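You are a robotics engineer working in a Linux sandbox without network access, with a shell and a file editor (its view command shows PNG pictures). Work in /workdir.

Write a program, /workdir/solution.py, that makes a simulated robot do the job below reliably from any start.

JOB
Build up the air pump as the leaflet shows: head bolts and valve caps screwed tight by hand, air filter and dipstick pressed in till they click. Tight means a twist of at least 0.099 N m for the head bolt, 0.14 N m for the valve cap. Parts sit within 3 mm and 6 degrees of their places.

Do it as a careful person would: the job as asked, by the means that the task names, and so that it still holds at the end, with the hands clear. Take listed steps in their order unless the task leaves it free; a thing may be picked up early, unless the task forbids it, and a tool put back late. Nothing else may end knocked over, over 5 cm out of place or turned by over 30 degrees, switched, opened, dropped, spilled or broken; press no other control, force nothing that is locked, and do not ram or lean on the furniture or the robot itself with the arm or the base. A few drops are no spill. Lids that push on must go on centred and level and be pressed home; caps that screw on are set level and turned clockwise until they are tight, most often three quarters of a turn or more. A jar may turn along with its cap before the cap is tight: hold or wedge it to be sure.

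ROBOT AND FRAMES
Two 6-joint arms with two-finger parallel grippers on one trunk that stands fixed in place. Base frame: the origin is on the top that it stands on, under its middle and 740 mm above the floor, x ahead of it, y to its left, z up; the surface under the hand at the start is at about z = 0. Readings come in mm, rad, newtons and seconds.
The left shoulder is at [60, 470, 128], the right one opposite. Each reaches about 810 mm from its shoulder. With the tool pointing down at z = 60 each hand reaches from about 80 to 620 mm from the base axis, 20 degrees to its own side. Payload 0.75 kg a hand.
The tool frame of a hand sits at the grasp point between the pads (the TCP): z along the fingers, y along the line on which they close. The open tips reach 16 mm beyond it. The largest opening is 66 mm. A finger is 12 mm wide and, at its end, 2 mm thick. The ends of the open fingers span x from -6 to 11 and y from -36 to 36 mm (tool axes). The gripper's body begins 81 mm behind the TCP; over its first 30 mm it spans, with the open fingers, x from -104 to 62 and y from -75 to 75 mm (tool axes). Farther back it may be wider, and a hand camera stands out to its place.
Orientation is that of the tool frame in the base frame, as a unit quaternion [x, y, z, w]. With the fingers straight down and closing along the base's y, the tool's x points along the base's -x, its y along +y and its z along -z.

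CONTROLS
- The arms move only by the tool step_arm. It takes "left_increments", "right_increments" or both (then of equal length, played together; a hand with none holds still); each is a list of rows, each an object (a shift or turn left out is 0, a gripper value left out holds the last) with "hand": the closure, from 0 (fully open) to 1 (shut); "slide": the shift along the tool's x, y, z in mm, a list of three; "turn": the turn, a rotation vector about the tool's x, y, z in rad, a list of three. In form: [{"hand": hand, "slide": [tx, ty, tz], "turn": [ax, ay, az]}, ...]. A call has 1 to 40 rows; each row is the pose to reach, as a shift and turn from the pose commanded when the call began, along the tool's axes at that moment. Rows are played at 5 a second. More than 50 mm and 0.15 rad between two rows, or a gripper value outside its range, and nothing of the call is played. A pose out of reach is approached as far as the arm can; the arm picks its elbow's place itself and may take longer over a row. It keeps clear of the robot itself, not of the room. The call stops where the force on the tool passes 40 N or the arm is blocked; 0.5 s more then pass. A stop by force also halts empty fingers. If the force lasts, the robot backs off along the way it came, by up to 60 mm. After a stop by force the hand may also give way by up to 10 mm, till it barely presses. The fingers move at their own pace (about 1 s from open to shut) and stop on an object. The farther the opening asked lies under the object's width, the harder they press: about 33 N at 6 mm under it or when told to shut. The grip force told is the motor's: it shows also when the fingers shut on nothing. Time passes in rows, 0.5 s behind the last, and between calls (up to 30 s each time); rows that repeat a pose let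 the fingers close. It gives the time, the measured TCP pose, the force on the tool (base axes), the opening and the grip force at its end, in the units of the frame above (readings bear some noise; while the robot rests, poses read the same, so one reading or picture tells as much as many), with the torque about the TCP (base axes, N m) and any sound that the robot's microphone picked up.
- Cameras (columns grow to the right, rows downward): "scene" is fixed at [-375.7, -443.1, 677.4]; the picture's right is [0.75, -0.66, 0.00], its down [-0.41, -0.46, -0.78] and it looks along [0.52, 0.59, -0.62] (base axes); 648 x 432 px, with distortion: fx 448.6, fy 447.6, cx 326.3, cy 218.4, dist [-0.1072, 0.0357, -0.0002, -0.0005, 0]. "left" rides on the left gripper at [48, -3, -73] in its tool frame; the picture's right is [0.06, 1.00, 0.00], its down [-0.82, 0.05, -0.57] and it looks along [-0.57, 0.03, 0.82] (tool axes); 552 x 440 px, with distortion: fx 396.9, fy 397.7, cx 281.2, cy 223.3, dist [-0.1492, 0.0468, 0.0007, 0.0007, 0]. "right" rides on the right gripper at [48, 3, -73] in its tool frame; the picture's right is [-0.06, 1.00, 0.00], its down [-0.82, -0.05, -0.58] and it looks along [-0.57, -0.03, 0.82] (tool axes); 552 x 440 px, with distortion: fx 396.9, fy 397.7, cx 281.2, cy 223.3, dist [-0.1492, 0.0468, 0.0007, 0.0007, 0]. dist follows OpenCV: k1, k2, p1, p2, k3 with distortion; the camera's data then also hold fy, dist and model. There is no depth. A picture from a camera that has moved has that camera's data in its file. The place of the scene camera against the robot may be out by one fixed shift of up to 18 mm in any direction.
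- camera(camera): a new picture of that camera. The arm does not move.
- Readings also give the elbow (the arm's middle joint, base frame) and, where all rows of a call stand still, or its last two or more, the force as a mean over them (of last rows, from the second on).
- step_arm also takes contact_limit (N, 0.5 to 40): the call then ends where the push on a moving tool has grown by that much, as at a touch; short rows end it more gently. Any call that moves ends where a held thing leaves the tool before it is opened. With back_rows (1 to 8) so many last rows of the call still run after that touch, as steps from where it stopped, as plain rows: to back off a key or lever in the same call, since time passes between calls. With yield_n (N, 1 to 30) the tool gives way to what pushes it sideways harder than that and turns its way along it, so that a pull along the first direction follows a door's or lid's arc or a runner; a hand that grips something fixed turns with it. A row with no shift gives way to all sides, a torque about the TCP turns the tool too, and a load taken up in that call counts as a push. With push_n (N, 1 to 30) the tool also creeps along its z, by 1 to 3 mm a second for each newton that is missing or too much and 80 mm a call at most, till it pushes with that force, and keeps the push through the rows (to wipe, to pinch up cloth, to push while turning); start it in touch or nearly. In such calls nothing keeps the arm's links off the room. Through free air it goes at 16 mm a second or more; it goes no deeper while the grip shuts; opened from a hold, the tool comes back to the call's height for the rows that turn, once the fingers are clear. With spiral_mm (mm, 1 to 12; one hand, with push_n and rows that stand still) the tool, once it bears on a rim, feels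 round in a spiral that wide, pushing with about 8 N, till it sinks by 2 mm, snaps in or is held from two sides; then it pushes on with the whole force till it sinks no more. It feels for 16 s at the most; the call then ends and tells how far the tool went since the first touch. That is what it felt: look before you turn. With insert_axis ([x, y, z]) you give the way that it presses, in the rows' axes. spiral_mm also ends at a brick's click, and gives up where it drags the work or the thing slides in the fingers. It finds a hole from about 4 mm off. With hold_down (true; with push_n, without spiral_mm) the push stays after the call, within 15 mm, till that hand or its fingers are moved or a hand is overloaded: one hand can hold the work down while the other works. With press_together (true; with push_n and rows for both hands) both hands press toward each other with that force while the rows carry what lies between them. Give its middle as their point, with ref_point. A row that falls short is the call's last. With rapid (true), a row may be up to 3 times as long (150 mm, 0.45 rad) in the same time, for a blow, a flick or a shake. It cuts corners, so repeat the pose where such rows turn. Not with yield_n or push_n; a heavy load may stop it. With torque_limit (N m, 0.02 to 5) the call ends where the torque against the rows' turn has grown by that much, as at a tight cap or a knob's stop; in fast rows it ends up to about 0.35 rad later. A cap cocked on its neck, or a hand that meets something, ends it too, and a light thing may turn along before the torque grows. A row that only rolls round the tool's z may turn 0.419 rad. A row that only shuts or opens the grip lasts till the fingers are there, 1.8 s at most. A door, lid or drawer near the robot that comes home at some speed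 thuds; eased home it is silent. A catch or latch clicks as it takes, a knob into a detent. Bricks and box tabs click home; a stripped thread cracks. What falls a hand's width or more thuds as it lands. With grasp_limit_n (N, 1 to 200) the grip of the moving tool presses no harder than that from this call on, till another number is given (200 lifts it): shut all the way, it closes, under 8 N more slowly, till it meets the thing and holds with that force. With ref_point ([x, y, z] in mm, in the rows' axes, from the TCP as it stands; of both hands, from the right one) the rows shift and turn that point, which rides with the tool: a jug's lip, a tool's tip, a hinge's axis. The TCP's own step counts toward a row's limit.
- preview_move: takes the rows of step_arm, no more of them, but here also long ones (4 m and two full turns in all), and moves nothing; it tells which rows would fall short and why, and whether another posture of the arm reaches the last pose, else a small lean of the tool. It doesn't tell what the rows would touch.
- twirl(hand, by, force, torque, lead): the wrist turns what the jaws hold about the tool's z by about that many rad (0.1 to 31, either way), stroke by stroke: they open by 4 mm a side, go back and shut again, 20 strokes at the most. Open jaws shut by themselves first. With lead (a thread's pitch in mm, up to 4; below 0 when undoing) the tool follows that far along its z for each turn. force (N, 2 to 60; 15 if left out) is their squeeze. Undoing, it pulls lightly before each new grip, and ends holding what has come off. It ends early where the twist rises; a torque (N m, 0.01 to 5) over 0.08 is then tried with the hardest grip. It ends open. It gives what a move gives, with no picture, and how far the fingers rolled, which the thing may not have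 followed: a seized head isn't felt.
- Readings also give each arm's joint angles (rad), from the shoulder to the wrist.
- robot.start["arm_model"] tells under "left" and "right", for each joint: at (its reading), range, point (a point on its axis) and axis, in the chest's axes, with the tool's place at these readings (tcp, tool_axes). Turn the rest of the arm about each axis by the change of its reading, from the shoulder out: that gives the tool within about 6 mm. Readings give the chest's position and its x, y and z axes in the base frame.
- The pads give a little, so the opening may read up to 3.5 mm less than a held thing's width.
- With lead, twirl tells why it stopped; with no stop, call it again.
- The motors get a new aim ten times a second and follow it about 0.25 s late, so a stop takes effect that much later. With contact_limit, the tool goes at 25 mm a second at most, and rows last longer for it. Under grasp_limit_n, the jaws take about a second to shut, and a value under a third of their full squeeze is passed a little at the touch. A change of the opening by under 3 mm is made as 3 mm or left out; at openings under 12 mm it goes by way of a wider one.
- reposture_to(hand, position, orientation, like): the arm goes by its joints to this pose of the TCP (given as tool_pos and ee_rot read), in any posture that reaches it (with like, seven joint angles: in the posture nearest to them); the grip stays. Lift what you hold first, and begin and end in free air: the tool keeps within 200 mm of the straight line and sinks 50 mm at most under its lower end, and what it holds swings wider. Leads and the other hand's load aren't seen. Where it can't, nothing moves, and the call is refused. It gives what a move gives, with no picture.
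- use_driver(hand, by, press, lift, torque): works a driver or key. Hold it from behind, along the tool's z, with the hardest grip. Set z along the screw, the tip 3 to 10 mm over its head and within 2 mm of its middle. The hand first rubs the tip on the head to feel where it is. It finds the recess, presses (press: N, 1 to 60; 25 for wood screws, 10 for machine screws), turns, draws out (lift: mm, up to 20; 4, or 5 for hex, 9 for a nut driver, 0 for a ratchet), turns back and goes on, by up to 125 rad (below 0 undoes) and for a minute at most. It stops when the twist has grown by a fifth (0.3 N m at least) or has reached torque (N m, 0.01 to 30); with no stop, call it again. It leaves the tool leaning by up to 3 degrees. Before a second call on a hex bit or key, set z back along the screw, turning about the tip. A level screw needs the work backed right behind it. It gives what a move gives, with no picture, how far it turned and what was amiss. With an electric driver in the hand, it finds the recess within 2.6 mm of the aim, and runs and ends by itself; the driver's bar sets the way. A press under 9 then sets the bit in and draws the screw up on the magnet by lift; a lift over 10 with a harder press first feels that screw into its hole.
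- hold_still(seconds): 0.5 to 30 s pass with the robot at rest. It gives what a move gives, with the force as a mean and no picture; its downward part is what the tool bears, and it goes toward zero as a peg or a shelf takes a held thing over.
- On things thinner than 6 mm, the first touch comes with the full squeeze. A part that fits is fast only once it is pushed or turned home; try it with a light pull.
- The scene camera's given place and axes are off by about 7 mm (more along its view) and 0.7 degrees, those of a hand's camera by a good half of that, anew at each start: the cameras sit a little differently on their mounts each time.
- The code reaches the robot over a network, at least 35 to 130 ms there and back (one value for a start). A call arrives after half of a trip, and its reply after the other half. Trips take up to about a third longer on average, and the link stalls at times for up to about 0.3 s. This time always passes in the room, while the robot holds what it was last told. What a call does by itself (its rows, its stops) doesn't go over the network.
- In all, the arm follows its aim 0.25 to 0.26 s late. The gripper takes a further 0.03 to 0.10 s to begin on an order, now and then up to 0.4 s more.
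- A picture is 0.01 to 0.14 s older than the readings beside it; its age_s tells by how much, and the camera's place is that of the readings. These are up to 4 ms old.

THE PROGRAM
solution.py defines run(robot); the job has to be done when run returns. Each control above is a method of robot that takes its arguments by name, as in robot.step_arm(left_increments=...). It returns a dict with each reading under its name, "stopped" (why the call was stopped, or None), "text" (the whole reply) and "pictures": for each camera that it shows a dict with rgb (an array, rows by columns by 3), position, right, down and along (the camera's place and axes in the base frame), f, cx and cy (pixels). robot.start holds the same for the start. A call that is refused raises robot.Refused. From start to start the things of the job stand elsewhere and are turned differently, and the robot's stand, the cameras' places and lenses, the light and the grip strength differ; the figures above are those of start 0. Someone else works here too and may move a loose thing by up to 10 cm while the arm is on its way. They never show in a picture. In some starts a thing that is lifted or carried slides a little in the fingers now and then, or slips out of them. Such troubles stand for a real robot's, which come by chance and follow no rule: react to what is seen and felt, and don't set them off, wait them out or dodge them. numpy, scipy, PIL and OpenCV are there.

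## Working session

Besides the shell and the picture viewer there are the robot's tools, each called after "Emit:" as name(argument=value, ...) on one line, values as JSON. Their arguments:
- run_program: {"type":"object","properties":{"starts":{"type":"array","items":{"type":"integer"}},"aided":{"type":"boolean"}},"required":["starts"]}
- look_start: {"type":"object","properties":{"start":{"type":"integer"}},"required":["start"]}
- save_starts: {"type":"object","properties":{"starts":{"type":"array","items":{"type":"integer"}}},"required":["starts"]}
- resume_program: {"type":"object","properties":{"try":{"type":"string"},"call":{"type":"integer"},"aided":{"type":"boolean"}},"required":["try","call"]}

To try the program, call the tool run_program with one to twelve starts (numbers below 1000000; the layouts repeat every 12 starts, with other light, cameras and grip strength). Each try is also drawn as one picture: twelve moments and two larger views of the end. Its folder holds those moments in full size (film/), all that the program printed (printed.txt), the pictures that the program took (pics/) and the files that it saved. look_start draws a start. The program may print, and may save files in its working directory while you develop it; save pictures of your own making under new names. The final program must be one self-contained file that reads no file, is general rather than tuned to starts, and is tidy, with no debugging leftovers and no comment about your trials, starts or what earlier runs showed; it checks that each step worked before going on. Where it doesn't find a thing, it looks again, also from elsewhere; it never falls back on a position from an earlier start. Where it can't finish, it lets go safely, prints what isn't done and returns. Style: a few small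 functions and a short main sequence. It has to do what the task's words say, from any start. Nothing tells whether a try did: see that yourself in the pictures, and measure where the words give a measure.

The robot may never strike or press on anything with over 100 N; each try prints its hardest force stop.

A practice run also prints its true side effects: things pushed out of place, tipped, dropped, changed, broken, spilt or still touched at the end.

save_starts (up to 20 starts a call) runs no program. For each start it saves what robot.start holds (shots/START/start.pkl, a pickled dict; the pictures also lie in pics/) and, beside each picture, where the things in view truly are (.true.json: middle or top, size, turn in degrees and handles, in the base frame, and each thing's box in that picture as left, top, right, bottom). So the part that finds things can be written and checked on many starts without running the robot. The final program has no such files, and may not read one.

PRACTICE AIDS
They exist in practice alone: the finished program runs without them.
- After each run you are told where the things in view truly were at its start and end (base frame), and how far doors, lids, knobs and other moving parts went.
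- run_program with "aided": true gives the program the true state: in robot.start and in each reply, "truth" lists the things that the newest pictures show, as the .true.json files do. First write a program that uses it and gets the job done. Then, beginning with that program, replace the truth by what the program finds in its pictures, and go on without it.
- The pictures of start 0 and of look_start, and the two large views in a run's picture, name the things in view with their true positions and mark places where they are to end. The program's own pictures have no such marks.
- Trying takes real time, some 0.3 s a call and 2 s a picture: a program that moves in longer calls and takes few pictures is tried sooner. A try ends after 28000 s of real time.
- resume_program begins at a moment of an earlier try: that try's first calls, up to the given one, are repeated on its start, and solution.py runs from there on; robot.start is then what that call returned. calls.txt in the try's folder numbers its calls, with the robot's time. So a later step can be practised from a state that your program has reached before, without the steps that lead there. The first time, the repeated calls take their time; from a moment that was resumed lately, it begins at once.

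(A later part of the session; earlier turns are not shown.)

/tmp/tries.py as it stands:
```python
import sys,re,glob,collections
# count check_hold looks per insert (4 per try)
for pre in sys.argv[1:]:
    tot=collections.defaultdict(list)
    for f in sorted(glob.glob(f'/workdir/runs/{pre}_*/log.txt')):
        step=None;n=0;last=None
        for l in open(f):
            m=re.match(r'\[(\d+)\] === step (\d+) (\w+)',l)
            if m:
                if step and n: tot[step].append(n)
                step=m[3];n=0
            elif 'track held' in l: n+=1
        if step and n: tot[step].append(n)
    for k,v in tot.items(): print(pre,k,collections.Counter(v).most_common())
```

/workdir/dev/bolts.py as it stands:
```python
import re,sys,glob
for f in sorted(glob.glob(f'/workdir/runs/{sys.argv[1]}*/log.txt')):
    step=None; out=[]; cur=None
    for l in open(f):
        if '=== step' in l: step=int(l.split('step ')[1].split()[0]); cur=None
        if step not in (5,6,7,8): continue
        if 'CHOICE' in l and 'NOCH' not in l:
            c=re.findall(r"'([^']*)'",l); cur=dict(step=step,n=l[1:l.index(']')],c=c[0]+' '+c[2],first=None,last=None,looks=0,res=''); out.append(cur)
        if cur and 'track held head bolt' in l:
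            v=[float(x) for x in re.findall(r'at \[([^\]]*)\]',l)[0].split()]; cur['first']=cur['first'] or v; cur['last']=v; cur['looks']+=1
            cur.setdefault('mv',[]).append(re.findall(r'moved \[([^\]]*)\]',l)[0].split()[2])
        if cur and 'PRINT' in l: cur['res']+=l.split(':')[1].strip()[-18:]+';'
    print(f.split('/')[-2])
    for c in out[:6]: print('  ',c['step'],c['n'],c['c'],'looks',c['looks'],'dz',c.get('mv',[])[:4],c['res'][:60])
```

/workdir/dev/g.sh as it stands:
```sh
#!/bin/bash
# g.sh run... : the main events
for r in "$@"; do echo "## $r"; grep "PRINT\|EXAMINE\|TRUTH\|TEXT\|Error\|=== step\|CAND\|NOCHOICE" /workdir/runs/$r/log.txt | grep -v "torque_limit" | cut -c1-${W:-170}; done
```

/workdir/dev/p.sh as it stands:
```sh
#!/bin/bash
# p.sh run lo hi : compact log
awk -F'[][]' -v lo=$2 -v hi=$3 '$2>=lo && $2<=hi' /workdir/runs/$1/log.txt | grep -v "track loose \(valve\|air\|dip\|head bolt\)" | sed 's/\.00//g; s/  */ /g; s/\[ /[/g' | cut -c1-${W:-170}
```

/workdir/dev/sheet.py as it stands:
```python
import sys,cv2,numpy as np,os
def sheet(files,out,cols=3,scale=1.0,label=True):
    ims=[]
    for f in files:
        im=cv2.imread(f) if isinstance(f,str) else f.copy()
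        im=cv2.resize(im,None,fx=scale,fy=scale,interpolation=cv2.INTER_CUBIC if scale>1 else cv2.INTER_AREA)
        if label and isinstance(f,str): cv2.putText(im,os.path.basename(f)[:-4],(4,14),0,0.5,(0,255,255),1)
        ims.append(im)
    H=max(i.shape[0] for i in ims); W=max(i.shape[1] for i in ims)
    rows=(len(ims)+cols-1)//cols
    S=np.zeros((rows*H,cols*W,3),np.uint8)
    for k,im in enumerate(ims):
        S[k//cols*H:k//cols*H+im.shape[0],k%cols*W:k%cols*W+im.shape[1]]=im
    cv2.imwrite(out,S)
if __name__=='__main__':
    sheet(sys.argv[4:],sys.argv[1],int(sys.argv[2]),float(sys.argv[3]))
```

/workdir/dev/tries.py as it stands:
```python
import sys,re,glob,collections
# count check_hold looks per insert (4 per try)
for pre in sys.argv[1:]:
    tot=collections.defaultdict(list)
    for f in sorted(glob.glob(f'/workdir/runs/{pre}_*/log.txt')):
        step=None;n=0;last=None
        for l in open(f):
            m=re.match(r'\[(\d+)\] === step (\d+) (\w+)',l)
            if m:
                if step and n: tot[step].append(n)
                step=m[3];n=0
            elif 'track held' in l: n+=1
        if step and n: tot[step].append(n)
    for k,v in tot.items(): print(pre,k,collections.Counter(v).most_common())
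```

```bash
cd /workdir; python3 dev/tries.py 052; python3 dev/bolts.py 052 | cut -c1-110; W=120 dev/g.sh 052_start56 | tail -32
```

```text
052 fit_piston [(4, 12)]
052 start_pin [(4, 12)]
052 fit_barrel [(4, 11), (8, 1)]
052 fit_head [(4, 11), (21, 1)]
052 set_bolt [(4, 45), (21, 2)]
052 fit_valve [(4, 21), (8, 1)]
052 fit_spring [(4, 21), (8, 1)]
052 set_cap [(4, 18), (8, 2), (13, 1)]
052 fit_filter [(4, 9), (8, 1)]
052 fit_dipstick [(4, 9), (8, 1)]
052_start48
   5 455 4.6/3/14 6.4/163/14 looks 4 dz ['0.11', '-0.02', '0.00', '0.01'] 
   6 535 9.0/1/4 8.4/18/4 looks 4 dz ['0.44', '0.06', '-0.03', '0.21'] 
   7 610 13.7/-6/14 8.6/158/14 looks 4 dz ['0.13', '-0.06', '-0.03', '-0.02'] 
   8 688 15.0/-3/4 9.5/-36/4 looks 4 dz ['0.07', '-0.04', '0.01', '0.08'] 
052_start49
   5 465 13.7/-6/14 6.4/162/14 looks 4 dz ['-0.16', '-0.04', '-0.01', '-0.09'] 
   6 552 11.1/-2/0 9.9/39/0 looks 4 dz ['0.06', '-0.16', '-0.08', '0.11'] 
   7 635 14.0/-116/14 8.6/158/14 looks 4 dz ['-0.09', '-0.07', '-0.01', '0.27'] 
   8 717 15.0/0/4 8.4/3/4 looks 4 dz ['-0.51', '-0.33', '-0.14', '0.10'] 
052_start50
   5 651 13.8/-6/14 8.8/-137/14 looks 4 dz ['0.26', '0.04', '0.05', '0.02'] 
   6 731 9.1/-0/4 9.1/39/4 looks 17 dz ['0.16', '-0.01', '-0.05', '-0.17'] olt does not go in;
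   6 895 9.4/4/4 9.1/39/4 looks 4 dz ['0.15', '0.05', '-0.06', '0.84'] 
   7 976 13.5/-4/14 8.6/158/14 looks 4 dz ['-0.40', '-0.18', '-0.06', '-0.13'] 
   8 1057 15.0/-2/4 8.4/4/4 looks 4 dz ['0.10', '-0.08', '-0.01', '0.04'] 
052_start51
   5 573 14.0/-6/14 6.7/-157/14 looks 4 dz ['0.02', '-0.10', '-0.00', '-0.14'] 
   6 650 9.1/3/4 9.1/38/4 looks 4 dz ['-0.15', '0.03', '0.05', '-1.63'] 
   7 732 13.3/-119/14 8.6/157/14 looks 4 dz ['-0.01', '-0.11', '-0.02', '0.01'] 
   8 813 15.0/-4/4 8.4/3/4 looks 4 dz ['-0.15', '-0.06', '-0.04', '0.09'] 
052_start52
   5 454 5.2/1/14 6.4/163/14 looks 4 dz ['-0.40', '-0.09', '-0.09', '0.05'] 
   6 533 15.0/4/0 9.9/39/0 looks 4 dz ['-0.36', '-0.01', '-0.01', '1.17'] 
   7 621 13.6/-122/14 8.6/159/14 looks 4 dz ['-0.20', '0.11', '0.03', '-0.01'] 
   8 700 15.0/-5/4 8.4/4/4 looks 4 dz ['0.28', '0.16', '0.07', '0.98'] 
052_start53
   5 445 4.8/-4/14 6.7/-158/14 looks 4 dz ['-0.03', '-0.16', '-0.14', '0.08'] 
   6 526 15.0/-7/0 9.9/39/0 looks 4 dz ['-0.27', '-0.01', '-0.01', '0.25'] 
   7 604 13.9/-1/14 8.6/158/14 looks 4 dz ['-0.27', '-0.07', '-0.07', '-0.12'] 
   8 685 15.0/2/4 9.5/-36/4 looks 4 dz ['-0.37', '-0.11', '-0.07', '0.24'] 
052_start54
   5 440 14.0/-5/14 6.4/162/14 looks 4 dz ['0.25', '-0.03', '0.01', '0.13'] 
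   6 524 9.2/4/4 9.1/38/4 looks 4 dz ['-0.10', '0.71', '0.10', '0.04'] 
   7 600 13.6/-4/14 8.6/158/14 looks 4 dz ['0.15', '0.03', '0.07', '0.05'] 
   8 680 15.0/-0/4 8.4/3/4 looks 4 dz ['0.22', '0.00', '0.03', '0.24'] 
052_start55
   5 554 13.5/-7/14 6.4/162/14 looks 4 dz ['-0.01', '0.11', '-0.09', '-0.02'] 
   6 637 8.9/2/4 8.4/18/4 looks 4 dz ['0.13', '-0.01', '0.03', '0.10'] 
   7 713 13.9/-4/14 8.6/157/14 looks 4 dz ['0.20', '0.05', '0.07', '-0.18'] 
   8 790 15.0/-1/4 8.4/3/4 looks 4 dz ['0.40', '0.02', '0.00', '0.08'] 
052_start56
   5 508 4.8/-1/14 6.4/162/14 looks 4 dz ['-0.18', '-1.91', '-0.06', '-0.39'] 
   6 588 11.1/-7/0 9.9/37/0 looks 17 dz ['-0.31', '-0.02', '0.13', '-2.14'] olt does not go in;
   6 741 15.0/3/0 9.9/38/0 looks 4 dz ['-0.39', '-0.01', '-0.00', '0.25'] 
   7 830 13.5/-123/14 8.6/157/14 looks 0 dz [] s not where it was;
   7 921 5.9/-2/14 8.6/157/14 looks 0 dz [] ssed the head bolt;
   7 965 4.4/47/14 5.2/-163/14 looks 4 dz ['0.65', '0.44', '0.14', '0.06'] 
052_start57
   5 458 13.9/-6/14 6.4/162/14 looks 4 dz ['0.05', '0.03', '0.08', '0.06'] 
   6 541 9.3/0/4 9.1/38/4 looks 4 dz ['0.34', '0.09', '0.09', '0.13'] 
   7 616 15.0/2/14 8.6/157/14 looks 4 dz ['0.16', '-0.02', '0.01', '0.04'] 
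   8 693 15.0/-4/4 8.4/3/4 looks 4 dz ['0.38', '0.05', '-0.02', '0.26'] 
052_start58
   5 456 13.4/-6/14 6.4/162/14 looks 4 dz ['0.06', '-0.00', '-0.00', '0.06'] 
   6 536 8.9/3/4 8.4/19/4 looks 4 dz ['0.17', '0.13', '0.09', '-0.02'] 
   7 613 13.6/-120/14 8.6/158/14 looks 4 dz ['0.19', '0.04', '0.03', '0.02'] 
   8 692 15.0/-3/4 8.8/-16/4 looks 4 dz ['0.09', '-0.02', '0.14', '0.20'] 
052_start59
   5 572 8.1/19/0 7.9/25/0 looks 4 dz ['-0.16', '-0.01', '0.17', '-0.82'] 
   6 648 8.5/8/0 8.0/21/0 looks 4 dz ['0.12', '0.03', '-0.01', '0.17'] 
   7 722 15.0/3/0 9.4/-39/0 looks 4 dz ['0.23', '0.03', '-0.03', '-0.03'] 
   8 797 15.0/13/0 9.6/-12/0 looks 4 dz ['-0.19', '-0.09', '-0.27', '0.21'] 
[1168] NOCHOICE right 1008
[1168] NOCHOICE left 1008
[1168] PRINT set_bolt: no hand has room to take the head bolt
[1178] NOCHOICE right 54
[1180] NOCHOICE left 54
[1180] NOCHOICE right 1008
[1180] NOCHOICE left 1008
[1180] NOCHOICE right 1008
[1180] NOCHOICE left 1008
[1180] PRINT set_bolt: no hand has room to take the head bolt
[1190] NOCHOICE right 54
[1192] NOCHOICE left 54
[1192] NOCHOICE right 1008
[1192] NOCHOICE left 1008
[1192] NOCHOICE right 1008
[1192] NOCHOICE left 1008
[1192] PRINT set_bolt: no hand has room to take the head bolt
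[1202] NOCHOICE right 54
[1204] NOCHOICE left 54
[1204] NOCHOICE right 1008
[1204] NOCHOICE left 1008
[1204] NOCHOICE right 1008
[1204] NOCHOICE left 1008
[1204] PRINT set_bolt: no hand has room to take the head bolt
[1214] NOCHOICE right 54
[1216] NOCHOICE left 54
[1216] NOCHOICE right 1008
[1216] NOCHOICE left 1008
[1216] NOCHOICE right 1008
[1216] NOCHOICE left 1008
[1216] PRINT set_bolt: no hand has room to take the head bolt
[1218] PRINT Not done: set_bolt, screw_bolt, screw_bolt, screw_bolt, screw_bolt, fit_valve, fit_valve, fit_spring, fit_s
```

```bash
cd /workdir && W=150 dev/p.sh 052_start56 612 716 | grep -v "track on barrel\|track loose [^c]\|track on piston" | cut -c1-135 | head -120
```

```text
[612] r 22 head bolt [-35.63 -20.59 167.76] z [-0.49 0.22] yaw 119 lag [-0.53 -1.69 -1.50] F [-0 -6 -3] M -0 w 12.0 32.8
[613] r 2 head bolt [-35.57 -19.54 152.22] z [-0.53 0.22] yaw 119 lag [-0.45 -2.72 1.84] F [2 12 4] M 0.04 w 12.0 32.8
[614] track held head bolt 0.61 moved [-0.55 0.56 -0.31] at [1.76 0.23 93.96] r[-90.49 154.98 -0.70]
[614] track loose crankcase 0.71 moved [0.65 0.17 -0] at [153.86 46.23 0.16] r[-0.03 -0.03 -0.49]
[614] track on head 0.74 moved [0.05 0.01 -0.07] at [0.13 0.38 108.01] r[0.07 -0.10 -0.01]
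[614] track on head bolt 0.54 moved [0.03 -0.08 -0.24] at [22.15 22.31 53.81] r[-0.09 -0.34 179.67]
[615] r 6 head bolt [-28.94 -21.02 149.52] z [-0.13 -0.09] yaw 120 lag [1.39 0.71 -1.94] F [1 7 1] M -0.04 w 12.0 33.2
[616] r 4 head bolt [-25.24 -21.65 144.36] z [-0 0.11] yaw 120 lag [1.67 0.78 -0.17] F [2 11 4] M -0.05 w 12.0 32.8
[617] r 3 head bolt [-24.67 -20.35 141.60] z [-0.08 -0.24] yaw 120 lag [3.15 -0.04 -0.46] F [1 12 4] M 0.01 w 12.0 32.7
[618] r 2 head bolt [-22.80 -21.45 141.60] z [-0.07 -0.24] yaw 120 lag [2.83 0.56 -1.31] F [1 11 4] M -0.06 w 12.0 33.7
[619] r 1 head bolt [-21.12 -21.91 140.22] z [0.01 -0.14] yaw 120 lag [1.49 0.97 -0.77] F [-0 0 -1] M -0.01 w 12.0 33.4
[620] track held head bolt 0.71 moved [0.67 -1.07 -0.02] at [3.02 0.21 93.99] r[90.72 -155.38 0.10]
[620] track loose crankcase 0.68 moved [0.08 -0.22 -0.02] at [153.87 46.22 0.16] r[-0.03 -0.01 -0.48]
[620] track on head 0.72 moved [0.02 -0.03 -0] at [0.13 0.38 108.01] r[0.06 -0.07 -0.01]
[620] track on head bolt 0.51 moved [0.01 -0.06 -0.03] at [22.17 22.25 53.79] r[-0.13 -0.28 179.80]
[621] r 3 head bolt [-21.03 -21.79 136.34] z [-0.45 0.18] yaw 120 lag [0.55 -0.13 0.61] F [2 12 3] M 0 w 12.0 33.3
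[622] r 3 head bolt [-21.09 -22.05 133.46] z [-0.39 0.28] yaw 120 lag [0.49 -0.18 0.52] F [2 12 4] M -0.03 w 12.0 33.0
[623] r 2 head bolt [-21.98 -21.61 132.61] z [-0.26 0.06] yaw 120 lag [1.13 -0.38 -0.37] F [2 8 2] M 0.01 w 12.0 32.2
[624] r 1 head bolt [-21.86 -21.81 130.81] z [-0.26 0.06] yaw 120 lag [1.15 -0.26 0.59] F [1 11 4] M 0.02 w 12.0 33.1
[625] track held head bolt 0.68 moved [0.99 -1.82 0.13] at [5.09 0.26 93.87] r[90.18 -154.57 -0.74]
[625] track loose crankcase 0.69 moved [-0.12 -0.06 0.03] at [153.86 46.22 0.16] r[-0.03 -0.01 -0.48]
[625] track on head 0.73 moved [0 -0.02 0.03] at [0.13 0.37 108.01] r[0.04 -0.07 -0]
[625] track on head bolt 0.49 moved [0.01 -0.08 -0.01] at [22.18 22.17 53.78] r[-0.15 -0.21 179.85]
[626] r 1 head bolt [-21.20 -22.63 131.61] z [-0.40 0.39] yaw 120 lag [0.13 0.74 -0.78] F [1 10 3] M -0.01 w 12.0 33.1
[627] r 1 head bolt [-21.12 -23.12 131.13] z [-0.50 0.45] yaw 120 lag [0.24 1.31 -0.26] F [1 11 4] M -0.01 w 12.0 32.6
[628] r 1 head bolt [-22.10 -22.19 130.35] z [-0.26 0.18] yaw 120 lag [0.86 1.24 0.45] F [1 12 4] M -0.02 w 12.0 32.6
[629] r 3 head bolt [-21.50 -22.22 129.54] z [-0.31 0.08] yaw 120 lag [0.51 1.48 -1.74] F [2 8 2] M -0.01 w 12.0 33.1
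[630] r 3 head bolt [-21.14 -21.11 127.68] z [-0.22 -0.23] yaw 120 lag [0.14 1 -2.93] F [2 10 4] M 0.02 w 12.0 33.5
[631] r 3 head bolt [-21.03 -21.28 127.65] z [-0.34 -0.43] yaw 120 lag [0.09 1.47 -5.93] F [2 11 5] M 0.02 w 12.0 33.0
[632] r 3 head bolt [-20.81 -21.01 127.54] z [-0.09 -0.95] yaw 120 lag [-0.65 2.27 -8.94] F [1 7 10] M -0.02 w 12.0 33.0
[633] r 1 head bolt [-20.97 -21.65 127.52] z [-0.05 -1.11] yaw 120 lag [0.10 0.90 0] F [2 10 4] M 0 w 12.0 32.5
[634] track held head bolt 0.73 moved [0.89 -1.95 -2.14] at [7.30 0.50 95.92] r[88.86 -152.71 -2.48]
[634] track loose crankcase 0.71 moved [0.24 -0.06 0.03] at [153.93 46.21 0.17] r[-0.03 0.01 -0.46]
[634] track on head 0.76 moved [0.01 -0.02 0.02] at [0.13 0.37 108.01] r[0.02 -0.07 0]
[634] track on head bolt 0.53 moved [0.02 -0.07 -0.03] at [22.20 22.11 53.75] r[-0.18 -0.16 179.87]
[635] r 3 head bolt [-20.75 -24.09 130.12] z [-1.12 0.56] yaw 120 lag [0.73 1.94 0.40] F [0 2 -3] M 0.01 w 12.0 32.7
[636] r 3 head bolt [-21.92 -22.82 135.15] z [-0.72 0.33] yaw 120 lag [1.46 1.96 -1.54] F [-1 -8 -6] M -0 w 12.0 32.9
[637] r 3 head bolt [-21.85 -22.35 138] z [-0.41 0.17] yaw 120 lag [1.29 2.07 -1.43] F [-1 -9 -5] M 0.01 w 12.0 32.9
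[639] r 2 head bolt [-33.87 -22.89 153.82] z [-0.22 -0.11] yaw 120 lag [-3.02 1.31 0.15] F [-1 -8 -5] M 0.01 w 12.0 32.8
[640] track held head bolt 0.62 moved [-0.12 0.46 -0.19] at [6.86 0.37 96.15] r[88.88 -152.94 -2.44]
[640] track loose crankcase 0.71 moved [-0.01 0.38 0.14] at [153.93 46.22 0.18] r[-0.02 0.02 -0.47]
[640] track on head 0.76 moved [0.01 -0.01 0.04] at [0.13 0.37 108.01] r[0.02 -0.06 0]
[640] track on head bolt 0.53 moved [-0.02 -0.05 0] at [22.18 22.06 53.75] r[-0.17 -0.10 179.98]
[641] r 5 head bolt [-30.33 -21.78 155.11] z [0.02 -0.56] yaw 120 lag [3.44 0.78 -6.52] F [-1 -5 -3] M -0.01 w 12.0 32.5
[642] r 4 head bolt [-26.98 -19.30 148.32] z [-0.03 -0.67] yaw 120 lag [5.04 -1.16 -5.38] F [0 5 4] M 0 w 12.0 33.4
[643] r 4 head bolt [-24.27 -21.55 143.03] z [0.07 -0.05] yaw 120 lag [5.04 -0.83 -2.98] F [1 7 2] M 0.03 w 12.0 33.0
[644] r 3 head bolt [-22.79 -21.72 140.95] z [0.13 0.05] yaw 120 lag [4.65 -0.81 -3.13] F [1 7 3] M -0.01 w 12.0 33.0
[645] track held head bolt 0.63 moved [0.01 -0.04 -0.07] at [6.90 0.39 96.22] r[88.81 -152.93 -2.46]
[645] track loose crankcase 0.68 moved [0.29 -0.26 -0.07] at [153.95 46.06 0.13] r[-0.04 0.02 -0.47]
[645] track on head 0.75 moved [0.01 -0.01 -0.04] at [0.12 0.37 108] r[0.02 -0.05 0]
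[645] track on head bolt 0.54 moved [0.01 -0.04 -0.01] at [22.20 22.02 53.74] r[0.19 0.07 -179.96]
[646] r 3 head bolt [-22.26 -21.92 132.06] z [0.05 0.35] yaw 120 lag [0.36 0.16 5.38] F [2 10 3] M 0 w 12.0 32.7
[647] track held head bolt 0.68 moved [0.14 -0.31 0] at [7.23 0.42 96.20] r[88.65 -152.82 -2.59]
[647] track loose crankcase 0.69 moved [-0.12 -0.01 -0.03] at [153.94 46.05 0.12] r[-0.05 0.02 -0.47]
[647] track on head 0.74 moved [0 -0 -0.02] at [0.12 0.36 108] r[0 -0.05 0.01]
[647] track on head bolt 0.60 moved [-0 -0.06 -0.01] at [22.20 21.96 53.74] r[0.20 0.01 -179.88]
[648] r 3 head bolt [-21.83 -22.14 129.40] z [-0.07 0.49] yaw 120 lag [0.49 0.42 -0.17] F [1 11 3] M 0.01 w 12.0 33.0
[649] r 3 head bolt [-21.89 -22.13 126.65] z [-0.14 0.14] yaw 120 lag [0.70 0.79 -0.46] F [1 11 3] M 0 w 12.0 32.7
[650] r 3 head bolt [-21.78 -21.36 125.43] z [-0.19 0.04] yaw 120 lag [0.76 0.21 -2.26] F [1 10 3] M -0.02 w 12.0 32.9
[651] r 3 head bolt [-21.73 -21.85 125.17] z [-0.16 -0.38] yaw 120 lag [0.76 1.33 -5.06] F [1 10 6] M 0.03 w 12.0 33.2
[652] r 3 head bolt [-21.68 -21.09 125.10] z [-0.18 -0.88] yaw 120 lag [0.83 1.68 -8.06] F [0 1 5] M 0 w 12.0 33.5
[653] r 1 head bolt [-21.31 -22.41 124.70] z [-0.34 -0.93] yaw 120 lag [-0.10 1.40 0.40] F [1 8 1] M 0.01 w 12.0 33.5
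[654] track held head bolt 0.73 moved [-0.17 -0 0.06] at [7.14 0.57 96.14] r[88.56 -152.86 -2.45]
[654] track loose crankcase 0.69 moved [-0.05 -0.10 -0.02] at [153.96 46.03 0.12] r[-0.05 0.04 -0.45]
[654] track on head 0.74 moved [0.01 -0.01 -0] at [0.12 0.36 108] r[-0 -0.05 0.01]
[654] track on head bolt 0.57 moved [-0 -0.05 0.01] at [22.20 21.91 53.74] r[0.21 -0.03 -179.84]
[655] r 3 head bolt [-20.70 -21.78 130.65] z [-0.45 -0.99] yaw 120 lag [-0.04 0.86 -0.33] F [-2 -9 -5] M 0.02 w 12.0 33.1
[656] r 3 head bolt [-22.08 -23.08 134.39] z [-0.09 0.12] yaw 120 lag [0.47 0.92 -0.93] F [-2 -7 -4] M 0.01 w 12.0 33.0
[657] r 3 head bolt [-21.95 -21.79 137.52] z [-0.05 -0.29] yaw 120 lag [0.30 0.91 -1.12] F [-1 -8 -5] M -0.03 w 12.0 33.2
[658] r 1 head bolt [-21.78 -22.18 137.93] z [-0.15 -0.23] yaw 120 lag [0.30 1.40 -0.86] F [-1 -8 -4] M -0.01 w 12.0 33.1
[660] r 2 head bolt [-36.90 -22.31 156.79] z [-0.01 -0.10] yaw 120 lag [-0.23 0.67 -2.85] F [-2 -9 -5] M 0.01 w 12.0 33.7
[661] track held head bolt 0.59 moved [0.30 -0.52 0.01] at [7.74 0.57 96.10] r[88.35 -152.64 -2.71]
[661] track loose crankcase 0.73 moved [0.20 0.14 0.02] at [153.98 46.05 0.12] r[-0.05 0.05 -0.45]
[661] track on head 0.77 moved [0.01 0 -0.02] at [0.12 0.36 108] r[-0.01 -0.05 0.01]
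[661] track on head bolt 0.53 moved [-0.01 -0.05 -0] at [22.20 21.87 53.74] r[0.21 -0.08 -179.77]
[662] r 5 head bolt [-29.50 -22.08 149.27] z [-0.02 0.45] yaw 120 lag [1.71 -0.53 1.15] F [1 5 2] M -0.01 w 12.0 33.1
[663] r 5 head bolt [-26.50 -21.63 142.54] z [-0.02 0.19] yaw 120 lag [3.10 -0.81 4.54] F [2 11 3] M 0.02 w 12.0 33.5
[664] r 3 head bolt [-24.17 -21.86 141.25] z [-0.17 0.14] yaw 120 lag [3.58 -0.63 4.08] F [1 10 4] M -0.03 w 12.0 32.7
[665] track held head bolt 0.61 moved [-0.25 0.38 0.02] at [7.28 0.61 96.11] r[88.41 -152.85 -2.48]
[665] track loose crankcase 0.70 moved [-0.31 -0.15 -0.06] at [153.97 45.98 0.10] r[-0.06 0.06 -0.45]
[665] track on head 0.75 moved [-0.01 -0 -0.02] at [0.12 0.36 108] r[-0.01 -0.03 0.01]
[665] track on head bolt 0.54 moved [0.02 -0.04 -0.02] at [22.22 21.82 53.73] r[0.25 -0.12 -179.71]
[666] r 3 head bolt [-22.59 -20.41 139.89] z [-0.03 -0.25] yaw 120 lag [-0.08 -0.40 -2.32] F [0 10 4] M 0 w 12.0 32.8
[667] r 3 head bolt [-22.09 -20.98 136.21] z [0.03 -0.15] yaw 120 lag [-0.44 -0.47 -1.78] F [1 10 3] M 0.01 w 12.0 32.7
[668] r 3 head bolt [-21.90 -22.58 133.33] z [-0.07 -0.09] yaw 120 lag [-0.48 0.84 -1.88] F [1 8 1] M 0.02 w 12.0 33.0
[669] r 2 head bolt [-21.72 -23.31 130.37] z [-0.05 0.16] yaw 120 lag [-0.66 1.57 -0.41] F [-1 -2 -3] M -0.02 w 12.0 33.0
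[670] track held head bolt 0.70 moved [0.60 -1.17 0.01] at [8.60 0.67 96.02] r[88 -152.32 -3]
[670] track loose crankcase 0.64 moved [-0 -1.07 -0.18] at [153.98 45.89 0.10] r[-0.05 0.07 -0.44]
[670] track on head 0.74 moved [0.03 -0.11 0.02] at [0.12 0.36 108] r[-0.01 -0.03 0.01]
[670] track on head bolt 0.57 moved [0 -0.03 -0.01] at [22.23 21.79 53.73] r[0.26 -0.15 -179.70]
[671] r 1 head bolt [-20.72 -23.21 131.43] z [-0.53 0.49] yaw 120 lag [0.11 0.63 -0.77] F [1 3 0] M -0.03 w 12.0 33.2
[672] r 1 head bolt [-22.13 -22.79 131.81] z [-0.28 0.47] yaw 120 lag [0.87 0.65 -1.16] F [0 -0 -2] M 0 w 12.0 32.7
[673] r 1 head bolt [-22.40 -22.70 132.10] z [-0.18 0.42] yaw 120 lag [1.14 0.83 -1.45] F [0 1 -2] M -0.06 w 12.0 33.1
[674] r 1 head bolt [-23.46 -19.16 132.37] z [0.09 -0.26] yaw 120 lag [1.98 -1.41 -1.85] F [1 11 4] M 0.02 w 12.0 32.8
[675] r 2 head bolt [-22.53 -20.18 130.19] z [-0.10 -0.14] yaw 120 lag [2.05 -1.82 0.35] F [1 10 3] M -0.03 w 12.0 33.2
[676] r 1 head bolt [-22.04 -20.99 130.80] z [-0.10 -0.14] yaw 120 lag [1.80 -1.70 -0.25] F [2 10 3] M 0 w 12.0 32.5
[677] r 1 head bolt [-21.94 -21.29 130.50] z [-0.10 -0.14] yaw 120 lag [1.74 -1.59 0.05] F [1 10 3] M -0 w 12.0 33.1
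[678] r 3 head bolt [-21.52 -21.15 129.27] z [-0.05 -0.29] yaw 120 lag [1.29 -1.50 -1.75] F [1 10 3] M -0.04 w 12.0 33.1
[679] r 1 head bolt [-21.45 -22.57 130.12] z [0.02 0.07] yaw 120 lag [1 -0.69 -2.55] F [-2 -7 -5] M 0.02 w 12.0 32.6
[680] r 1 head bolt [-21.35 -22.57 130.12] z [0.02 0.07] yaw 120 lag [0.73 -0.37 -2.55] F [-1 -7 -3] M 0.04 w 12.0 33.3
[681] r 1 head bolt [-21.15 -21.59 129.62] z [0.03 0.07] yaw 120 lag [0.30 -1.04 -2.05] F [-1 -8 -4] M -0.01 w 12.0 33.1
[682] r 1 head bolt [-21.35 -21.87 129.73] z [0.08 0.17] yaw 120 lag [0.04 -0.98 -2.15] F [0 3 1] M 0.03 w 12.0 32.8
[683] r 3 head bolt [-20.95 -21.77 127.20] z [-0.03 -0.01] yaw 119 lag [-0.44 -0.90 -2.65] F [2 9 4] M 0.03 w 12.0 33.4
[684] r 3 head bolt [-20.75 -21.68 127.16] z [-0.20 -0.31] yaw 119 lag [-0.78 -0.48 -5.65] F [2 9 5] M 0.02 w 12.0 33.0
[685] r 3 head bolt [-20.81 -21.39 127.09] z [-0.16 -0.72] yaw 119 lag [-1.22 0.13 -8.65] F [1 1 3] M -0.02 w 12.0 32.9
[686] r 3 head bolt [-20.71 -20.73 127.08] z [-0.22 -0.82] yaw 119 lag [-1.66 0.08 -11.65] F [-1 -7 9] M 0 w 12.0 32.9
[687] r 1 head bolt [-20.57 -18.11 131.59] z [-0.30 -1.43] yaw 119 lag [0 -1.60 -4.60] F [0 -2 -2] M 0 w 12.0 32.9
[688] track held head bolt 0.70 moved [-2.61 4.68 0.65] at [3.20 0.62 95.91] r[89.72 -155.56 0.22]
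[688] track loose crankcase 0.70 moved [0.43 0.77 0.28] at [154.07 46.05 0.15] r[-0.08 0.08 -0.43]
[688] track on head 0.78 moved [0.01 0.01 0.05] at [0.12 0.36 108] r[-0.01 -0.03 0.01]
[688] track on head bolt 0.59 moved [0 -0.03 0] at [22.24 21.76 53.72] r[0.26 -0.18 -179.67]
[689] r 5 head bolt [-21.86 -20.72 133.03] z [1.01 -2.72] yaw 119 lag [-0.17 1.78 2.68] F [-1 -8 -4] M 0.01 w 12.0 32.7
[690] r 3 head bolt [-23.23 -20.64 135.94] z [0.84 -1.84] yaw 119 lag [0.85 1.54 2.90] F [-0 -9 -5] M 0.01 w 12.0 32.8
[691] r 2 head bolt [-21.46 -20.95 138.44] z [0.03 -0.72] yaw 119 lag [0.48 0.65 2.86] F [-1 -9 -6] M 0.03 w 12.0 33.5
[693] r 3 head bolt [-36.92 -23.54 153.52] z [0.11 -0.02] yaw 119 lag [-0.42 1.73 0.39] F [-1 -9 -5] M -0.01 w 12.0 32.6
[694] track held head bolt 0.70 moved [2.53 -4.41 -1.27] at [8.30 0.59 97.14] r[88.01 -152.74 -2.75]
[694] track loose crankcase 0.76 moved [-0.33 0.29 0.04] at [154.04 46.07 0.16] r[-0.07 0.08 -0.43]
[694] track on head 0.80 moved [-0.01 -0.01 0.02] at [0.12 0.36 108] r[-0.01 -0.02 0.01]
[694] track on head bolt 0.53 moved [-0.05 -0.02 0] at [22.19 21.74 53.73] r[0.22 -0.20 -179.65]
[695] r 5 head bolt [-28.38 -23.98 145.58] z [-1.24 2.48] yaw 119 lag [1.96 -0.91 2.20] F [1 10 3] M -0.05 w 12.0 32.9
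```

```bash
cd /workdir && cat dev/z.py; cat dev/lib.py; python3 dev/z.py 052_start56 'head bolt' 70 612 700
```

```text
exec(open('/workdir/dev/lib.py').read())
# z.py run name half lo hi [gamma]   (name '-' = whole pictures)
run,name,half,lo,hi=sys.argv[1:6]; L=[l for l in looks(run) if int(lo)<=l['n']<=int(hi)]
if name=='-': sheet([overlay(l) for l in L],'/workdir/v/s.png',min(len(L),4),float(half))
else: sheet([zoom(l,name,float(half),gamma=float(sys.argv[6]) if len(sys.argv)>6 else 1) for l in L if any(n==name for n,_ in l['things'])],'/workdir/v/s.png',min(len(L),6))
import sys,pickle,json,glob,time,os
for _f in sorted(glob.glob('/workdir/src/*.py')): exec(compile(open(_f).read(),_f,'exec'))
np.set_printoptions(linewidth=200,precision=2,suppress=True)
sys.path.insert(0,'/workdir/dev')
from sheet import sheet
def load_pic(f):
    d=json.load(open(f[:-4]+'.json')); d['rgb']=cv2.imread(f)[...,::-1].copy(); return Picture(d)
def looks(run):
    L=pickle.load(open(f'/workdir/runs/{run}/looks.pkl','rb'))
    fs=sorted([f for f in glob.glob(f'/workdir/runs/{run}/pics/*.png') if 'scene' not in f],key=lambda f:int(os.path.basename(f).split('_')[0]))[-len(L):]
    for l,f in zip(L,fs): l['file']=f; assert l['side'] in os.path.basename(f),(l['n'],f)
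    return L
def crop(pic,cam,point,half,size=250,edges=None,T=None,shape=None):
    P=carry(inv(cam),[point]); uv=pic.project(P)[0]; r=half*400/P[0,2]; k=size/2/r
    M=np.array([[-k,0,size/2+k*uv[0]],[0,-k,size/2+k*uv[1]]])
    im=cv2.warpAffine(pic.rgb[...,::-1],M,(size,size),flags=cv2.INTER_CUBIC)
    if shape is not None:
        pts,px,_=pic.outline(carry_edges(inv(cam)@T,shape.edges)); B=inv(inv(cam)@T)
        for p in px[~shape.hides(B[:3,3],carry(B,pts))]: cv2.circle(im,tuple(int(round(c*4)) for c in M@np.r_[p,1]),4,(255,255,0),-1,cv2.LINE_AA,2)
    return im
def overlay(l,names=None,k=1):
    pic=load_pic(l['file']); im=cv2.resize(pic.rgb[...,::-1],None,fx=k,fy=k,interpolation=cv2.INTER_CUBIC)
    for n,T in l['things']:
        sh=SHAPES.get(n) if n else finger_shape(l['opening'])
        if not len(sh.edges) or (names is not None and n not in names): continue
        R=inv(l['cam'])@T; pts,px,_=pic.outline(carry_edges(R,sh.edges)); ok=pic.inside(pts,px)&~sh.hides(inv(R)[:3,3],carry(inv(R),pts))
        for p in px[ok]: cv2.circle(im,tuple(int(round(c)) for c in ((p+.5)*k-.5)*4),3,(255,255,0),-1,cv2.LINE_AA,2)
    cv2.putText(im,str(l['n']),(3,14),0,.5,(0,255,255)); return im
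def zoom(l,name,half,size=300,near=None,gamma=1):
    c=[T for n,T in l['things'] if n==name]
    T=min(c,key=lambda T:norm(T[:3,3]-(l['tool'][:3,3] if near is None else near)))
    pic=load_pic(l['file']); pic.rgb=(255*(pic.rgb/255)**gamma).astype(np.uint8)
    im=crop(pic,l['cam'],carry(T,SHAPES[name].middle),half,size,T=T,shape=SHAPES[name]); cv2.putText(im,str(l['n']),(3,14),0,.5,(0,255,255)); return im
```

View /workdir/v/s.png

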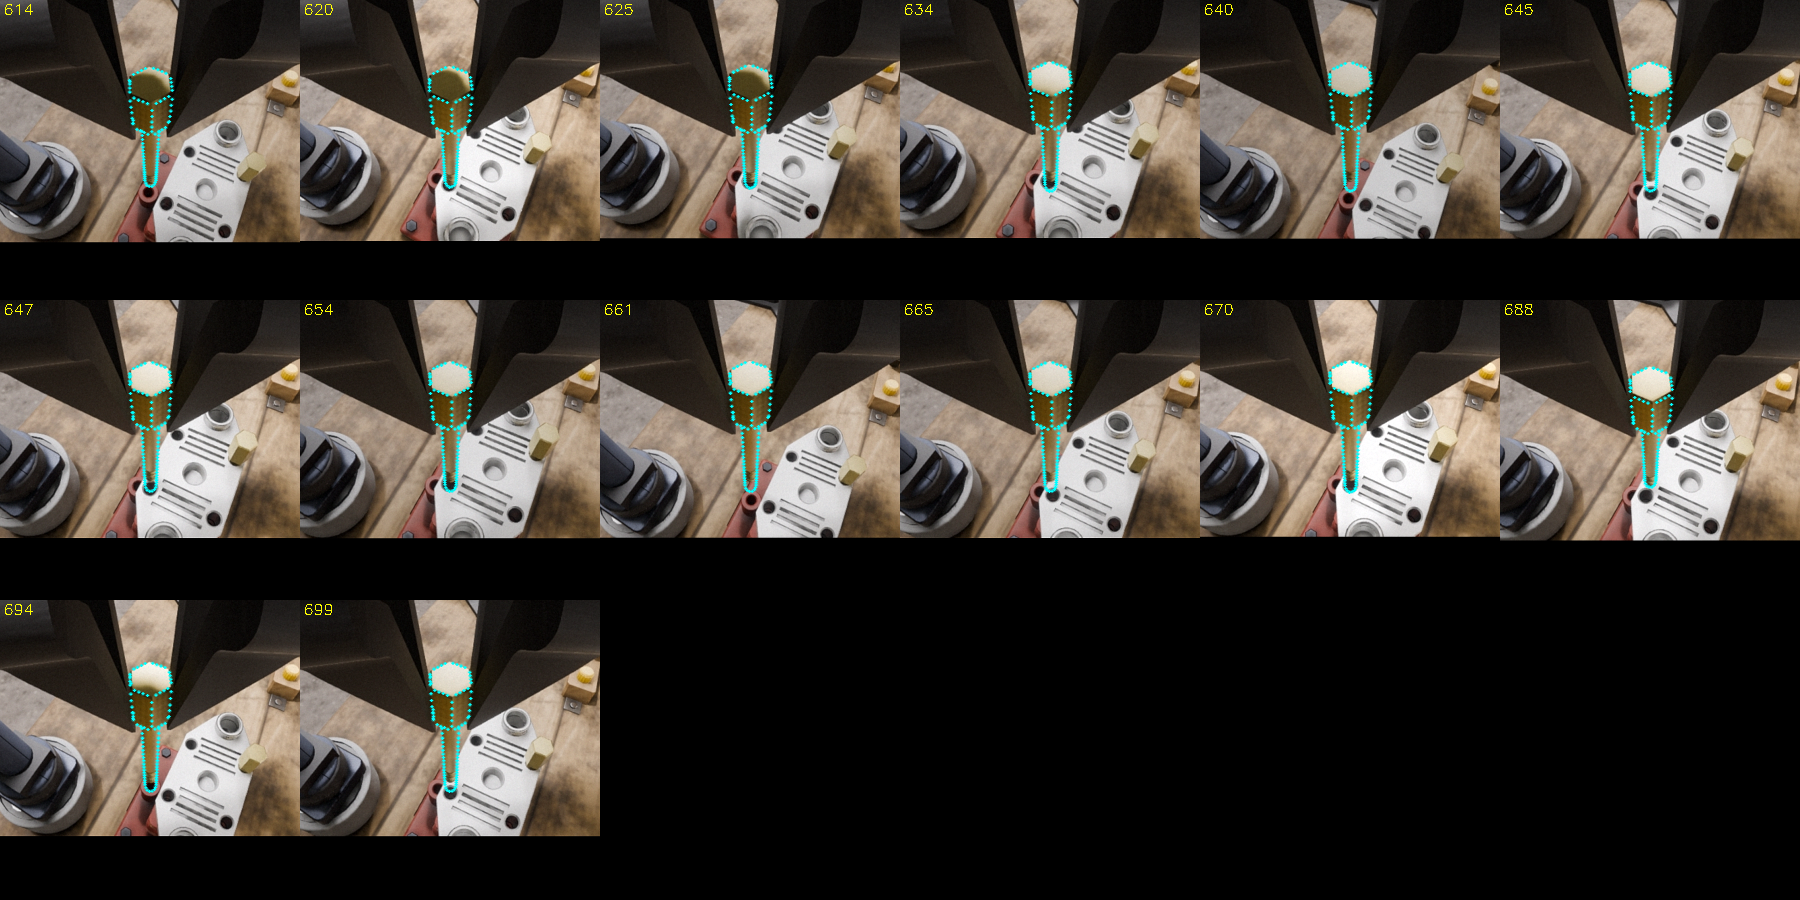

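```bash
cd /workdir && grep "track held" runs/052_start50/log.txt | awk -F'[][]' '$2>400 && $2<970' | cut -c1-125; python3 dev/z.py 052_start50 'head bolt' 70 750 850
```

```text
[410]   track held head 0.66 moved [0.06 1.36 0.34] at [ 3.66  0.08 18.21] r[-124.40 -124.53    6.14]
[419]   track held head 0.67 moved [0.01 0.01 0.01] at [ 3.66  0.09 18.19] r[-124.39 -124.51    6.19]
[426]   track held head 0.68 moved [ 0.00 -0.01 -0.02] at [ 3.66  0.10 18.21] r[-124.41 -124.55    6.15]
[437]   track held head 0.68 moved [0.00 0.02 0.01] at [ 3.67  0.10 18.21] r[-124.41 -124.55    6.14]
[444]   track held head 0.66 moved [-0.01 -0.00  0.02] at [ 3.67  0.10 18.19] r[-124.42 -124.57    6.10]
[451]   track held head 0.67 moved [-0.00  0.02  0.01] at [ 3.69  0.09 18.17] r[-124.38 -124.53    6.17]
[458]   track held head 0.68 moved [ 0.01 -0.03 -0.04] at [ 3.66  0.10 18.21] r[-124.41 -124.57    6.10]
[475]   track held head 0.68 moved [0.00 0.00 0.01] at [ 3.66  0.10 18.20] r[-124.44 -124.59    6.06]
[482]   track held head 0.67 moved [-0.01 -0.01  0.02] at [ 3.65  0.10 18.18] r[-124.46 -124.60    6.01]
[489]   track held head 0.67 moved [-0.00  0.03  0.02] at [ 3.68  0.10 18.16] r[-124.44 -124.57    6.08]
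[495]   track held head 0.68 moved [ 0.01 -0.03 -0.05] at [ 3.65  0.11 18.21] r[-124.46 -124.59    6.04]
[510]   track held head 0.67 moved [0.00 0.02 0.01] at [ 3.67  0.11 18.20] r[-124.47 -124.58    6.04]
[516]   track held head 0.66 moved [-0.01 -0.01  0.02] at [ 3.65  0.10 18.18] r[-124.47 -124.61    6.01]
[523]   track held head 0.67 moved [-0.00  0.03  0.02] at [ 3.68  0.10 18.16] r[-124.45 -124.59    6.06]
[529]   track held head 0.68 moved [ 0.00 -0.03 -0.05] at [ 3.65  0.10 18.22] r[-124.47 -124.61    6.01]
[542]   track held head 0.68 moved [0.00 0.02 0.02] at [ 3.67  0.10 18.19] r[-124.48 -124.60    6.01]
[553]   track held head 0.64 moved [ 0.00 -0.02 -0.01] at [ 3.64  0.11 18.20] r[-124.55 -124.63    5.94]
[611]   track held head 0.64 moved [0.13 0.89 0.25] at [ 0.74  0.14 17.86] r[-122.15  122.20  -10.85]
[618]   track held head 0.63 moved [-0.01  0.02  0.01] at [ 0.76  0.13 17.85] r[-122.21  122.25  -10.72]
[625]   track held head 0.64 moved [ 0.01  0.00 -0.04] at [ 0.76  0.14 17.89] r[-122.23  122.26  -10.72]
[637]   track held head 0.67 moved [0.01 0.03 0.03] at [ 0.79  0.15 17.86] r[-122.36  122.43  -10.43]
[679]   track held head bolt 0.65 moved [ 0.04 -1.07  0.26] at [-19.90  -0.51  91.34] r[-84.38 144.57 -10.14]
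[684]   track held head bolt 0.59 moved [ 0.16 -0.06  0.04] at [-20.04  -0.39  91.26] r[-84.24 144.61 -10.28]
[690]   track held head bolt 0.62 moved [ 0.14 -0.05  0.05] at [-20.14  -0.29  91.19] r[-84.13 144.62 -10.39]
[717]   track held head bolt 0.68 moved [ 0.11 -0.17  0.02] at [-20.33  -0.29  91.11] r[-83.90 144.27 -10.66]
[759]   track held head bolt 0.65 moved [ 1.14 -1.15  0.16] at [11.86 -0.32 94.09] r[  88.00 -151.77   -4.27]
[763]   track held head bolt 0.63 moved [-0.07 -0.24 -0.01] at [12.03 -0.16 94.09] r[  87.99 -151.61   -4.21]
[768]   track held head bolt 0.63 moved [ 0.66 -1.25 -0.05] at [13.45 -0.07 94.00] r[  87.46 -151.01   -4.78]
[779]   track held head bolt 0.57 moved [-0.45  0.33 -0.17] at [12.95  0.14 94.23] r[  87.35 -151.11   -4.53]
[785]   track held head bolt 0.57 moved [-0.77  1.32 -0.07] at [11.44  0.12 94.46] r[  87.69 -151.81   -3.87]
[790]   track held head bolt 0.60 moved [ 0.11 -0.37 -0.03] at [11.82  0.22 94.45] r[  87.54 -151.63   -3.95]
[794]   track held head bolt 0.63 moved [ 0.89 -1.73  0.01] at [13.76  0.35 94.25] r[  86.96 -150.77   -4.68]
[803]   track held head bolt 0.60 moved [ 0.24 -0.48 -0.10] at [14.30  0.39 94.28] r[  86.71 -150.52   -4.92]
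[809]   track held head bolt 0.53 moved [-0.36  0.60  0.03] at [13.60  0.39 94.34] r[  86.90 -150.88   -4.57]
[815]   track held head bolt 0.60 moved [-0.48  0.80  0.04] at [12.67  0.39 94.41] r[  87.11 -151.29   -4.18]
[822]   track held head bolt 0.63 moved [ 0.98 -1.67 -0.05] at [14.60  0.41 94.25] r[  86.56 -150.40   -5.03]
[835]   track held head bolt 0.61 moved [-0.46  0.30  0.01] at [14.12  0.65 94.31] r[  86.53 -150.46   -4.76]
[842]   track held head bolt 0.57 moved [-0.60  1.01  0.02] at [12.95  0.65 94.43] r[  86.83 -151.04   -4.19]
[847]   track held head bolt 0.71 moved [ 1.36 -2.76 -0.81] at [16.09  0.91 94.89] r[  85.62 -149.27   -5.70]
[850]   track held head bolt 0.62 moved [ 0.31 -0.58 -0.03] at [16.74  0.94 94.84] r[  85.31 -149.04   -5.95]
[860]   track held head bolt 0.62 moved [-3.02  1.79  0.98] at [13.54  2.60 94.38] r[  84.96 -150.74   -2.99]
[871]   track held head bolt 0.69 moved [-0.14 -0.55  0.19] at [14.05  2.44 94.12] r[  84.81 -150.77   -3.13]
[923]   track held head bolt 0.66 moved [ 0.30 -0.50  0.15] at [11.64  0.01 93.67] r[  87.88 -152.14   -3.63]
[927]   track held head bolt 0.62 moved [-0.76  1.21  0.05] at [10.22  0.05 93.75] r[  88.30 -152.76   -2.95]
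[932]   track held head bolt 0.64 moved [ 0.50 -0.99 -0.06] at [11.32  0.13 93.72] r[  87.97 -152.20   -3.43]
[964]   track held head bolt 0.61 moved [-0.10  0.17  0.84] at [11.06  0.12 92.90] r[  87.54 -151.89   -3.82]
```

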